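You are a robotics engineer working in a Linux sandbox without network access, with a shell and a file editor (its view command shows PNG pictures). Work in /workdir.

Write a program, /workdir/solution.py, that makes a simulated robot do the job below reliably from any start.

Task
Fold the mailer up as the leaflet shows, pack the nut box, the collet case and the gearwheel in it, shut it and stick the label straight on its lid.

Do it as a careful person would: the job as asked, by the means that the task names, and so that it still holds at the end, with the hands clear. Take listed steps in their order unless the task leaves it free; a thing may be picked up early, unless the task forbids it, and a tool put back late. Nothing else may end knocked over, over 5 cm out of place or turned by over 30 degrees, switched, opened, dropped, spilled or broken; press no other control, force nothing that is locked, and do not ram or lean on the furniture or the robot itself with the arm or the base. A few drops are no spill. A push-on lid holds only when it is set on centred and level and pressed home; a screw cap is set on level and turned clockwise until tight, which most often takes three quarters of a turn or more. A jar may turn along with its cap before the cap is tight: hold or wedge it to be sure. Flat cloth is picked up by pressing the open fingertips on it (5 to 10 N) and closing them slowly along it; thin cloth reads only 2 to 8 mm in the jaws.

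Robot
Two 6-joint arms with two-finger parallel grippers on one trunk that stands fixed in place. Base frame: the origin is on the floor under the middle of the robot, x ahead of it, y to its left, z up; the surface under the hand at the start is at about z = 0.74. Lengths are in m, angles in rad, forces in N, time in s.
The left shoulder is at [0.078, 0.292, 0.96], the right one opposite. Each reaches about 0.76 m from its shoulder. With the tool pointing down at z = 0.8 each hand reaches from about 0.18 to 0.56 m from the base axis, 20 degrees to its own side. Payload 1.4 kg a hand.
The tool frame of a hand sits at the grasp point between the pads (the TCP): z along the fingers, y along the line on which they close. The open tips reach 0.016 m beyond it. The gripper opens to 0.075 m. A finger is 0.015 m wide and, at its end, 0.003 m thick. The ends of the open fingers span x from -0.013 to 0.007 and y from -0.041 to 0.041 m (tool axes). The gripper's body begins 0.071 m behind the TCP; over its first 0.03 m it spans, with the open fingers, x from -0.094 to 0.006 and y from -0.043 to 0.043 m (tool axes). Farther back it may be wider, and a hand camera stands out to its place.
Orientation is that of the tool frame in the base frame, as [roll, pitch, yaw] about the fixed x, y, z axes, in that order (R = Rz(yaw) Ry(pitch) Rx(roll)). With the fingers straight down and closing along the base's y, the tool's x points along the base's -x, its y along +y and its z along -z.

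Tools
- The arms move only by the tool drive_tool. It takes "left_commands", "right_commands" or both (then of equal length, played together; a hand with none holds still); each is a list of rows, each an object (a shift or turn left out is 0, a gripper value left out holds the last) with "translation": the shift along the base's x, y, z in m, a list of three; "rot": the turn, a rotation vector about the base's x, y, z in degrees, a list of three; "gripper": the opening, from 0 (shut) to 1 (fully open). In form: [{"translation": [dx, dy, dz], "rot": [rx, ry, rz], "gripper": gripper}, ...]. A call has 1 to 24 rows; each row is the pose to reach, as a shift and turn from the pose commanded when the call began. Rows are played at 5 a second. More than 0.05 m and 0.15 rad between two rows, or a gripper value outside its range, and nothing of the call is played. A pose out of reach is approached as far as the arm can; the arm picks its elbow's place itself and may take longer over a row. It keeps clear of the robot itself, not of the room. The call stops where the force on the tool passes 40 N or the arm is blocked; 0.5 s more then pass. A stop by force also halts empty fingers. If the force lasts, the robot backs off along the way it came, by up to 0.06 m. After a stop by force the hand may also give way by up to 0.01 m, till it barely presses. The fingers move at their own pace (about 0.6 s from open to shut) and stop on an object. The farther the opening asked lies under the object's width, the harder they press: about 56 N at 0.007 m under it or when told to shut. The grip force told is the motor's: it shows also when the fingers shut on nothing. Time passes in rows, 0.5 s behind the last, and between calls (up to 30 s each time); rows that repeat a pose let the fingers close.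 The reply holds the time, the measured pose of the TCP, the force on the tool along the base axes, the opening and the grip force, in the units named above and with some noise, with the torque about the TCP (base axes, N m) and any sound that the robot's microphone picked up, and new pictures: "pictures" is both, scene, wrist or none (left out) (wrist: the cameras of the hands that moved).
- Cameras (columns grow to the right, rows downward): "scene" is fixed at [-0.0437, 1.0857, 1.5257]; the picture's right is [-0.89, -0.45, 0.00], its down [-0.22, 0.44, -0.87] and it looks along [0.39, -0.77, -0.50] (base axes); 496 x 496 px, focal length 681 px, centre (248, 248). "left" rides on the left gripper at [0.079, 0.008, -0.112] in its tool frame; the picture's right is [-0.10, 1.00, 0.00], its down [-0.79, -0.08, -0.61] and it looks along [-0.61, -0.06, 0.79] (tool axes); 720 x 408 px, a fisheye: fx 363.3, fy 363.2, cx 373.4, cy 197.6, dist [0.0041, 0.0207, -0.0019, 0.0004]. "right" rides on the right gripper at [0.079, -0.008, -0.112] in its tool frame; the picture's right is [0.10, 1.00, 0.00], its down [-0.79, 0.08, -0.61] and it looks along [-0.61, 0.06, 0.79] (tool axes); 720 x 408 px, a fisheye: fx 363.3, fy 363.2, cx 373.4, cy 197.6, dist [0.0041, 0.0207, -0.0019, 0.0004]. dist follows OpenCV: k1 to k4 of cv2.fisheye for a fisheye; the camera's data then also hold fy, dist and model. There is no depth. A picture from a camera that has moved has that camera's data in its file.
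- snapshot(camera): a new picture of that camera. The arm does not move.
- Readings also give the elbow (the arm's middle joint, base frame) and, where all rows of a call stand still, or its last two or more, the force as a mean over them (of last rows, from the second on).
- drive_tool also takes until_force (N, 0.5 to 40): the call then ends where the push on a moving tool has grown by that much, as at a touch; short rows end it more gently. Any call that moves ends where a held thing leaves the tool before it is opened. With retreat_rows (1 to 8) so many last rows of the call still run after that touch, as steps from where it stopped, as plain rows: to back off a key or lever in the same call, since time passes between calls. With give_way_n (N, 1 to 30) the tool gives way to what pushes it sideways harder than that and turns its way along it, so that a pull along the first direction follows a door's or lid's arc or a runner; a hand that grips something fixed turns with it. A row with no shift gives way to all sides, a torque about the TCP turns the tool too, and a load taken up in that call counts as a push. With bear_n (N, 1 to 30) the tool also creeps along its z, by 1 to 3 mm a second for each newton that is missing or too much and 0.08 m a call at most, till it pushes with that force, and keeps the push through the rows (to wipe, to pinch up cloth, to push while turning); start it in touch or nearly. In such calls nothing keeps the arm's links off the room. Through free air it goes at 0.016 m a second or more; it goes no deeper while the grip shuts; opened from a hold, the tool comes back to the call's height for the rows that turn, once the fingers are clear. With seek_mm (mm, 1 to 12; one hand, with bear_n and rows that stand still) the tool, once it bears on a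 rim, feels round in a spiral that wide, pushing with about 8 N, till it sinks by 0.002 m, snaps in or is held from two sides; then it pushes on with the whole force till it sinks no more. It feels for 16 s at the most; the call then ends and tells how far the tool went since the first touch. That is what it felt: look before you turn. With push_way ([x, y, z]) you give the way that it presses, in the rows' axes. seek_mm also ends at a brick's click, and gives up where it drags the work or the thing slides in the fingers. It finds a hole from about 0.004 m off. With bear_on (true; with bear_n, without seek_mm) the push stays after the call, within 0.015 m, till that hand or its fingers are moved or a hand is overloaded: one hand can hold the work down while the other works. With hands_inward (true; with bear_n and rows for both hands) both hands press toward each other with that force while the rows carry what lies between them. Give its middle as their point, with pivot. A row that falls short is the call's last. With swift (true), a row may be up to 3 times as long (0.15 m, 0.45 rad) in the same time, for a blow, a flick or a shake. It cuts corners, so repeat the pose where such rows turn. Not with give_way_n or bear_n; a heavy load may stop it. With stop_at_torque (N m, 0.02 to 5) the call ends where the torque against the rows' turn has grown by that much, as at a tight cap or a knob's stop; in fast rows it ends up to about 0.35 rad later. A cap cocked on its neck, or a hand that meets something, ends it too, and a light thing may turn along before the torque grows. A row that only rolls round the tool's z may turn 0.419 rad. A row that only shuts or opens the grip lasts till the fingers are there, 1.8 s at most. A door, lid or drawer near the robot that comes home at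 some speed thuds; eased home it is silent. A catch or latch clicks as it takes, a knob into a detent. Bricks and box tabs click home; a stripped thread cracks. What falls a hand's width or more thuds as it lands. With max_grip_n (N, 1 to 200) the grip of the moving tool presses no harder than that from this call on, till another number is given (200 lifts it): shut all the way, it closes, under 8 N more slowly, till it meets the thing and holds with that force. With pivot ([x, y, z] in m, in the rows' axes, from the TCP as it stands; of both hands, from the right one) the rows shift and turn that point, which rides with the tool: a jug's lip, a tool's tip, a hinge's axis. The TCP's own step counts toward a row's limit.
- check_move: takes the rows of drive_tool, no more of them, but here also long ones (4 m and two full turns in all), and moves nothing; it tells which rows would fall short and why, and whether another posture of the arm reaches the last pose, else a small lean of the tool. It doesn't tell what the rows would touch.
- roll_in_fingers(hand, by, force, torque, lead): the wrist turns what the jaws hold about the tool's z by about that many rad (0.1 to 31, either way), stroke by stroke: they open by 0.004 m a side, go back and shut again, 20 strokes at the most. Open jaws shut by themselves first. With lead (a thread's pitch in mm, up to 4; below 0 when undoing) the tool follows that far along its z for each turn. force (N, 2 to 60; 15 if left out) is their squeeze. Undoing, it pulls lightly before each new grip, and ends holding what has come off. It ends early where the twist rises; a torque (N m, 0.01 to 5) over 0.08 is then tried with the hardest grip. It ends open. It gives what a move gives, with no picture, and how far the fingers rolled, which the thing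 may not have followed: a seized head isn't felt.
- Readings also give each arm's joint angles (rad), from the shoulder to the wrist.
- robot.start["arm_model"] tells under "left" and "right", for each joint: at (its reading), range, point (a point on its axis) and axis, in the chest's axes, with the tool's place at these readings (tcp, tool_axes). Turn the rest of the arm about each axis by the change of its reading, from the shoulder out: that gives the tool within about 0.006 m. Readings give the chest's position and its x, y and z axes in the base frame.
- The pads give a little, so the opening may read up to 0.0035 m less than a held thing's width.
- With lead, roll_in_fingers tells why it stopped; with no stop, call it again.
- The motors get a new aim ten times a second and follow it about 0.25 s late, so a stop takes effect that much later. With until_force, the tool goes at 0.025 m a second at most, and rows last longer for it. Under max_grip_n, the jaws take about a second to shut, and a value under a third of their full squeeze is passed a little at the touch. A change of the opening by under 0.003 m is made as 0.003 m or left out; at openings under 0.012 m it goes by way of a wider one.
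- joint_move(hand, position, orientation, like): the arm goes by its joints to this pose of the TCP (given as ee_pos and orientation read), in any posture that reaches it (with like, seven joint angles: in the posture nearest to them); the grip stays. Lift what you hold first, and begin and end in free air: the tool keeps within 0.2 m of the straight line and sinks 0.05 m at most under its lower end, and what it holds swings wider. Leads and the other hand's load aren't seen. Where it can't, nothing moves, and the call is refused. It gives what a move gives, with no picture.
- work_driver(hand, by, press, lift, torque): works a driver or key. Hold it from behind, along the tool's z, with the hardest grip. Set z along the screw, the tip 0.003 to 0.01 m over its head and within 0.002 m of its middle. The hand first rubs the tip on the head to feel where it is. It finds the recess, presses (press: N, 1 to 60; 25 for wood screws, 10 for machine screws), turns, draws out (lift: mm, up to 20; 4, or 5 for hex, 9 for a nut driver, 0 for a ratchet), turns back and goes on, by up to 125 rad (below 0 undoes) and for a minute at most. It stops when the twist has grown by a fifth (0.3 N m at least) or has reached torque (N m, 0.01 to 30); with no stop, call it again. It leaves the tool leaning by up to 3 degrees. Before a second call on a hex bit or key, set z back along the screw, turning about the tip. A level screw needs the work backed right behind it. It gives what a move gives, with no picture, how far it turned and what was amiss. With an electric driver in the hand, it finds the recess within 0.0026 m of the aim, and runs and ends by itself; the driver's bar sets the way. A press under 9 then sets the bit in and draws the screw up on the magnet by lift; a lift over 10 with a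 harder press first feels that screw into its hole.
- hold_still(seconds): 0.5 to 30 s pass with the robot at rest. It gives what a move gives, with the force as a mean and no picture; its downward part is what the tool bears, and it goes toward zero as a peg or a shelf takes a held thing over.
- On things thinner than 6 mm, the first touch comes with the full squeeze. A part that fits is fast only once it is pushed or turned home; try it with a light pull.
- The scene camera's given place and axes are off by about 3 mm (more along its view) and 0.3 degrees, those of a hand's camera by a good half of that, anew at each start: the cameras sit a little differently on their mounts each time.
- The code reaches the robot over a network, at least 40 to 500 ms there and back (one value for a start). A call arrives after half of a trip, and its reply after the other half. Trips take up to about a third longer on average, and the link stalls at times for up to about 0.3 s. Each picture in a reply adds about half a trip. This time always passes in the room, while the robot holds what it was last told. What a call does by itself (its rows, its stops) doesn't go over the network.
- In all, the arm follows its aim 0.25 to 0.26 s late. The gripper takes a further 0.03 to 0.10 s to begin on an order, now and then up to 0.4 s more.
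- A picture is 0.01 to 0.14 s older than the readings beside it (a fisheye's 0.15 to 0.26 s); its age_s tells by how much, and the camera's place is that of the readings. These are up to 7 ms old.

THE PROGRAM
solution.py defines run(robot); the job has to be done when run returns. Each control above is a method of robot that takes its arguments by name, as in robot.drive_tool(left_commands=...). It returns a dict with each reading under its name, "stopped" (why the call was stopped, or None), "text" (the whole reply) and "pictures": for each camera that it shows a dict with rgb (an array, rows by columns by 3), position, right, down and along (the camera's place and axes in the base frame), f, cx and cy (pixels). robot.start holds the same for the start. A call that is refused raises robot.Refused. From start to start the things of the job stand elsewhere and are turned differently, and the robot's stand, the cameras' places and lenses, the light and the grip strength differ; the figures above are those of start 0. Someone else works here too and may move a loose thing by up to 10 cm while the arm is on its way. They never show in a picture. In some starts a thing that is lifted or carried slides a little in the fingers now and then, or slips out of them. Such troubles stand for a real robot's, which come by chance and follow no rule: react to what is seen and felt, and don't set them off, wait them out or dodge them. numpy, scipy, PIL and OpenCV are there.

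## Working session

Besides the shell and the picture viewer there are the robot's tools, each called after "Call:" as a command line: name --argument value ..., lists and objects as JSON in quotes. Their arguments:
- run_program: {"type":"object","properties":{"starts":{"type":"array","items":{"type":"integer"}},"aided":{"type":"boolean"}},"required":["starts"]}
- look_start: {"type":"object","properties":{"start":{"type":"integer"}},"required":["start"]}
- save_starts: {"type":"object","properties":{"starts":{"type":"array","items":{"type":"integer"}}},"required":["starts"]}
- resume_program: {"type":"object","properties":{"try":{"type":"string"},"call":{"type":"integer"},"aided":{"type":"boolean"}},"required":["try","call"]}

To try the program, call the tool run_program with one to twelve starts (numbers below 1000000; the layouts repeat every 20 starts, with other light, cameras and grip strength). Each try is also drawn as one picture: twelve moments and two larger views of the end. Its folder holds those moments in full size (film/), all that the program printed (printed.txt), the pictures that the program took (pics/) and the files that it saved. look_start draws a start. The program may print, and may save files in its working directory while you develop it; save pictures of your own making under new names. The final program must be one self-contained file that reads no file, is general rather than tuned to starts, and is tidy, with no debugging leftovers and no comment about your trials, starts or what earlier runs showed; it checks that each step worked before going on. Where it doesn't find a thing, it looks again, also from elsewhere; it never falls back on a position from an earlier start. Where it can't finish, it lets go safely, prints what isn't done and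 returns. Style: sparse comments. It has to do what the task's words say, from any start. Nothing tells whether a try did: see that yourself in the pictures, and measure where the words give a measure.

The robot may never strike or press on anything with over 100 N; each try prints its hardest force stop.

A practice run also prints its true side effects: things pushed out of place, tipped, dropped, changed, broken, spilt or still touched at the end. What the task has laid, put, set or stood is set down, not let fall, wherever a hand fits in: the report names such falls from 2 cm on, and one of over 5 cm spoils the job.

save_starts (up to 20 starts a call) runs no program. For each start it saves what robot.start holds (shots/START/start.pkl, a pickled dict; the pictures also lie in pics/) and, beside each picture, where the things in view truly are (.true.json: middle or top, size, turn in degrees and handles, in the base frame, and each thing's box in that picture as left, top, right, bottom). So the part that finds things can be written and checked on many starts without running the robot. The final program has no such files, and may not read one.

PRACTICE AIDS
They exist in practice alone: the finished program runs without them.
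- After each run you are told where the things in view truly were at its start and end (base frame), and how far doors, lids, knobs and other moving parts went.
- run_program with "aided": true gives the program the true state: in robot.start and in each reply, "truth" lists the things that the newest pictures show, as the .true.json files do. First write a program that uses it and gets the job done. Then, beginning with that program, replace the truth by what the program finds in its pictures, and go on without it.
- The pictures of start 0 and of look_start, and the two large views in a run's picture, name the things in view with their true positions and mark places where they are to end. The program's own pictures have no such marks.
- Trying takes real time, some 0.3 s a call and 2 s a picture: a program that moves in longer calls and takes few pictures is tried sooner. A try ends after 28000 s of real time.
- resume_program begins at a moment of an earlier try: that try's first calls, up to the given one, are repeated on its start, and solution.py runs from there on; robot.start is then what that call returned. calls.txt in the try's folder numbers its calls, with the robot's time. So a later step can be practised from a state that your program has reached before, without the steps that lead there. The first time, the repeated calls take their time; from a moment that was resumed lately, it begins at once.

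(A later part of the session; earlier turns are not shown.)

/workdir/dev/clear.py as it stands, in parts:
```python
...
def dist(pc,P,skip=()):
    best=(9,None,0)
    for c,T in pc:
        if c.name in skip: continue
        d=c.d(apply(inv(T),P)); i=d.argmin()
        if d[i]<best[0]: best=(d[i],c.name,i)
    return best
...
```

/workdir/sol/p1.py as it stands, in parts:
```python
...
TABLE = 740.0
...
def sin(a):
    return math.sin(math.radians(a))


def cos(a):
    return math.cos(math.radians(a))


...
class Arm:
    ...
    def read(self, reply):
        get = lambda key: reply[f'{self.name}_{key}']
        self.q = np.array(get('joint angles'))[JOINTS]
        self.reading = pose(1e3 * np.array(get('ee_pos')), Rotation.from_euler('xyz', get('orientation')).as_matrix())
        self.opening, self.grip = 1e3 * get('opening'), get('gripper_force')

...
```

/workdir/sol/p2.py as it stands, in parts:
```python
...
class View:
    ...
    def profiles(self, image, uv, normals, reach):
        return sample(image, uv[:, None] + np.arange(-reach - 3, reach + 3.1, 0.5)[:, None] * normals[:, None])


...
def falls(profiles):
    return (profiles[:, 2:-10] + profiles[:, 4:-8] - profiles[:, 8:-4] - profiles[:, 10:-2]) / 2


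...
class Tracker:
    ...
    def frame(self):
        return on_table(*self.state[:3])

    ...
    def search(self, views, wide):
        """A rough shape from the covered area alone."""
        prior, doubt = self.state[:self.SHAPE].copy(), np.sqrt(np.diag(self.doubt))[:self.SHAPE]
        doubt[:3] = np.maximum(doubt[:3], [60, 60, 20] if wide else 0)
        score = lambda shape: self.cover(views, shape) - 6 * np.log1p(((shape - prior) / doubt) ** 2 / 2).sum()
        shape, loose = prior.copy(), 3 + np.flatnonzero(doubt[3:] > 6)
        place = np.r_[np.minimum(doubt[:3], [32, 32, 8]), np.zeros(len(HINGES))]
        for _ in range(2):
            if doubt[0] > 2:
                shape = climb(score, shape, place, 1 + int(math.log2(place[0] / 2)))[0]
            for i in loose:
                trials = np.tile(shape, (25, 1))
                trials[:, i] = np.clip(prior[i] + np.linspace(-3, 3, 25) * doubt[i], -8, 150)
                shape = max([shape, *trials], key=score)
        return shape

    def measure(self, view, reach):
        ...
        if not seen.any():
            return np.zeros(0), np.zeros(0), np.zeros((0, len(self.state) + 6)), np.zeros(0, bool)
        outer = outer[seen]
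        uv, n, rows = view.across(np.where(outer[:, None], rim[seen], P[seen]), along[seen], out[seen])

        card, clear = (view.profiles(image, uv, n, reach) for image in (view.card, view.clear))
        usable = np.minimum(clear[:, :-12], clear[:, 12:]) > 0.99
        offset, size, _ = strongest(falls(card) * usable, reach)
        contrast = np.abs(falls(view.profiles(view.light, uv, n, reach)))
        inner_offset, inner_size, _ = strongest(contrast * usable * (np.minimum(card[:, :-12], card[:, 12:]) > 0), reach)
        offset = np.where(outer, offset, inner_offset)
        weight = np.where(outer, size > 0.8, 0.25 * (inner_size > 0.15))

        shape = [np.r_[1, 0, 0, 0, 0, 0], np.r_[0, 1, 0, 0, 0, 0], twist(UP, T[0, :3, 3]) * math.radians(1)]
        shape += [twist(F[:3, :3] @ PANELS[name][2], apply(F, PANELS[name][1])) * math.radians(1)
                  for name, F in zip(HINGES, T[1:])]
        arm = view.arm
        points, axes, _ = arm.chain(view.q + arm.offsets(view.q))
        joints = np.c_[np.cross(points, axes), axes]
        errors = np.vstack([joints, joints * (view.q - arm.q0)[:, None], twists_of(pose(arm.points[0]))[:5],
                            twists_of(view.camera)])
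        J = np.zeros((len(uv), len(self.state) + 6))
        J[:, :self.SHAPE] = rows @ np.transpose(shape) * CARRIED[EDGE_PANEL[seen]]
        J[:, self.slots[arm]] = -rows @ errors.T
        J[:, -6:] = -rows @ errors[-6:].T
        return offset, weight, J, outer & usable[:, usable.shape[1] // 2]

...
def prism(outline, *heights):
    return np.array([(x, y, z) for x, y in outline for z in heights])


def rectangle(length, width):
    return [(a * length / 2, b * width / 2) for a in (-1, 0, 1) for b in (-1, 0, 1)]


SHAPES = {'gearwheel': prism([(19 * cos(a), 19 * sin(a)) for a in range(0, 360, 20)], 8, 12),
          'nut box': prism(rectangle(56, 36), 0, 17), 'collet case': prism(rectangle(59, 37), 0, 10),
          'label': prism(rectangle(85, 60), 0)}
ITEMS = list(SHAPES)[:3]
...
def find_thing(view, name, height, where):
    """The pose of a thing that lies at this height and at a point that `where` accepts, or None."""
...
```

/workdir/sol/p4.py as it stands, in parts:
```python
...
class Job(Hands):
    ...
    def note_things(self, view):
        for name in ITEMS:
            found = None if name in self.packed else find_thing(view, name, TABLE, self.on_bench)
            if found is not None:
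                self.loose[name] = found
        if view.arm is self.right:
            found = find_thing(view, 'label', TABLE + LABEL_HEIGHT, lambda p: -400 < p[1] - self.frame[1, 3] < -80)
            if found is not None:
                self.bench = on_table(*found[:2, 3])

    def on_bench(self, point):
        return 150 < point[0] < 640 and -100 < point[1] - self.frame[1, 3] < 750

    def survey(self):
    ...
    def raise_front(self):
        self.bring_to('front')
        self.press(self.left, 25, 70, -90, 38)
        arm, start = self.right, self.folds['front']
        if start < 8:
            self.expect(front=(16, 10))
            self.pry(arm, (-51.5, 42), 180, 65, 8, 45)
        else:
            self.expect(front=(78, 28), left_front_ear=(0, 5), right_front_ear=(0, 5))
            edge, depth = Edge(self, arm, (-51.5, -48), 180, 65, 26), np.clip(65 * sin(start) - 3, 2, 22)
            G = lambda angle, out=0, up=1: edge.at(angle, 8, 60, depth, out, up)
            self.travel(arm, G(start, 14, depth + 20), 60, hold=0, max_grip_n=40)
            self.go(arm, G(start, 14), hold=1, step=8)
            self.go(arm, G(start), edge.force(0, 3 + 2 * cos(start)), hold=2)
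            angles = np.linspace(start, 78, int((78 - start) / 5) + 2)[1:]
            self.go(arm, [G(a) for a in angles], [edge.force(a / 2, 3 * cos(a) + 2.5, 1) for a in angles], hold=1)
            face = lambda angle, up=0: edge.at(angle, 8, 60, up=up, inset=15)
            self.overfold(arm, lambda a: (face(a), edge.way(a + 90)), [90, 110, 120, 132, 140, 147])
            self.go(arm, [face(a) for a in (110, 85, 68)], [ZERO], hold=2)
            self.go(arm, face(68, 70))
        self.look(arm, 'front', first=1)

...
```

View /workdir/v/a.png

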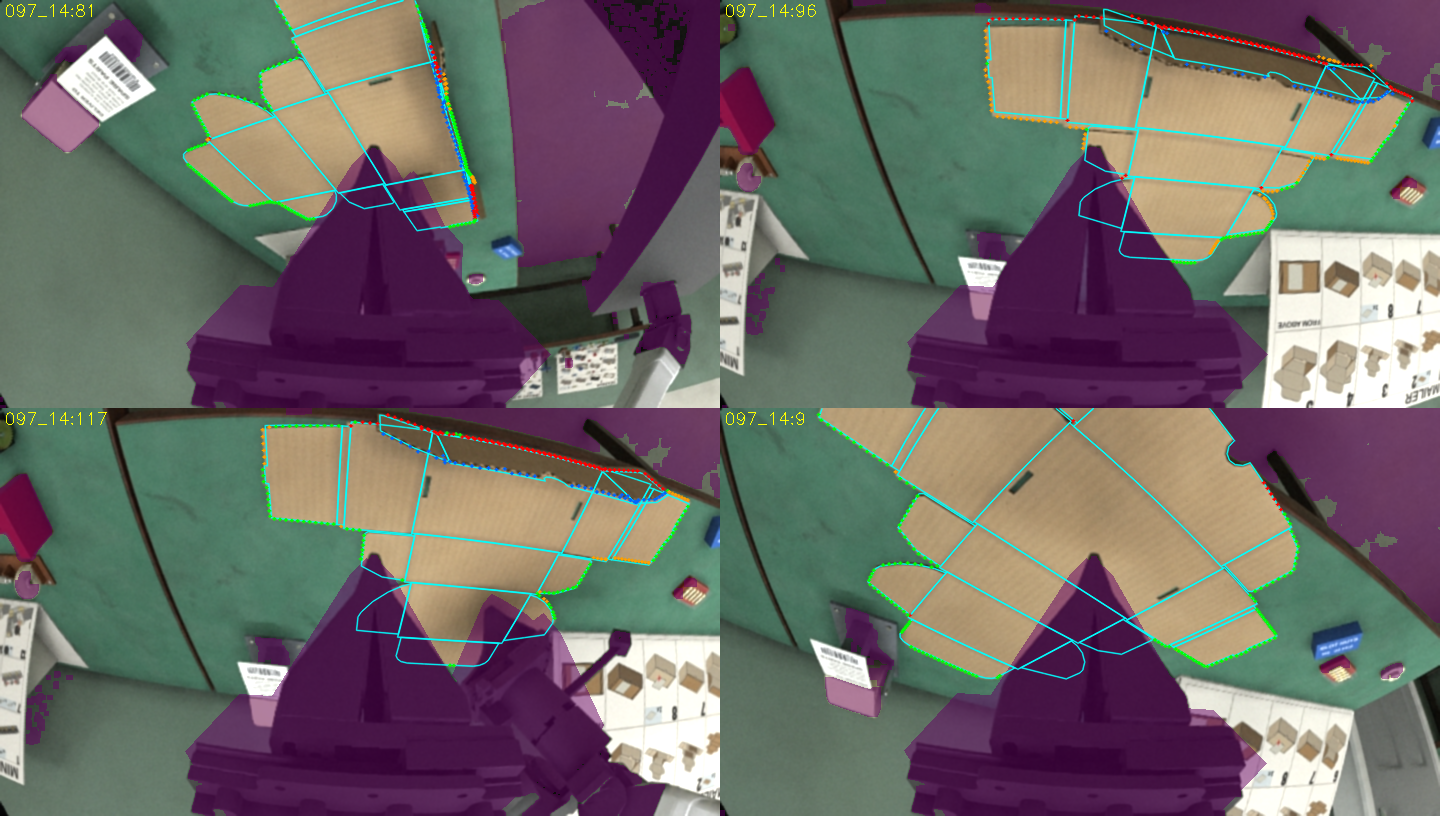

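```bash
cd /workdir/sol; python3 - <<'E'
s=open('p2.py').read()
s=s.replace('''        contrast = np.abs(falls(view.profiles(view.light, uv, n, reach)))
''','''        light = view.profiles(view.light, uv, n, reach)
        contrast = np.abs(falls(light))
''')
s=s.replace("return offset, weight, J, outer & usable[:, usable.shape[1] // 2]","return offset, weight, J, outer & usable[:, usable.shape[1] // 2] & ((weight > 0) | (light[:, -4] > -0.55))")
s=s.replace("* doubt[i], -8, 150)","* doubt[i], -20, 150)")
s=s.replace('''SHAPES = {'gearwheel': prism([(19 * cos(a), 19 * sin(a)) for a in range(0, 360, 20)], 8, 12),
          'nut box': prism(rectangle(56, 36), 0, 17), 'collet case': prism(rectangle(59, 37), 0, 10),
''','''SHAPES = {'nut box': prism(rectangle(56, 36), 0, 17), 'collet case': prism(rectangle(59, 37), 0, 10),
          'gearwheel': prism([(19 * cos(a), 19 * sin(a)) for a in range(0, 360, 20)], 8, 12),
''')
open('p2.py','w').write(s)
s=open('p4.py').read()
s=s.replace("left_front_ear=(0, 5), right_front_ear=(0, 5)","left_front_ear=(-8, 8), right_front_ear=(-8, 8)")
s=s.replace("find_thing(view, name, TABLE, self.on_bench)","find_thing(view, name, TABLE, partial(self.may_lie, name))").replace("name, TABLE, self.on_bench)","name, TABLE, partial(self.may_lie, name))")
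s=s.replace('''    def on_bench(self, point):
        return 150 < point[0] < 640 and -100 < point[1] - self.frame[1, 3] < 750
''','''    def may_lie(self, name, point):
        """On the bench; the pale collets in their case are not the gearwheel."""
        case = self.loose.get('collet case') if name == 'gearwheel' else None
        return (150 < point[0] < 640 and -100 < point[1] - self.frame[1, 3] < 750
                and (case is None or math.dist(case[:2, 3], point[:2]) > 30))
''')
open('p4.py','w').write(s)
E
python3 rv.py 097_14:81 097_14:96 097_14:117;  ./mk TMAX=640 "FILM=('slide','lift_back','push_back')"
```

```text
097_start14 n81r 0.74 (-5,-3,-2) Lfe -0/-13 Rfe -0/-13 Lfe-13 front88 Rfe-13
097_start14 n96r 0.93 (-6,-4,-1)  Rfe-13 front87 Lfe-13
097_start14 n117r 0.92 (-6,-3,-1)  Rw9 Rfe-13
```

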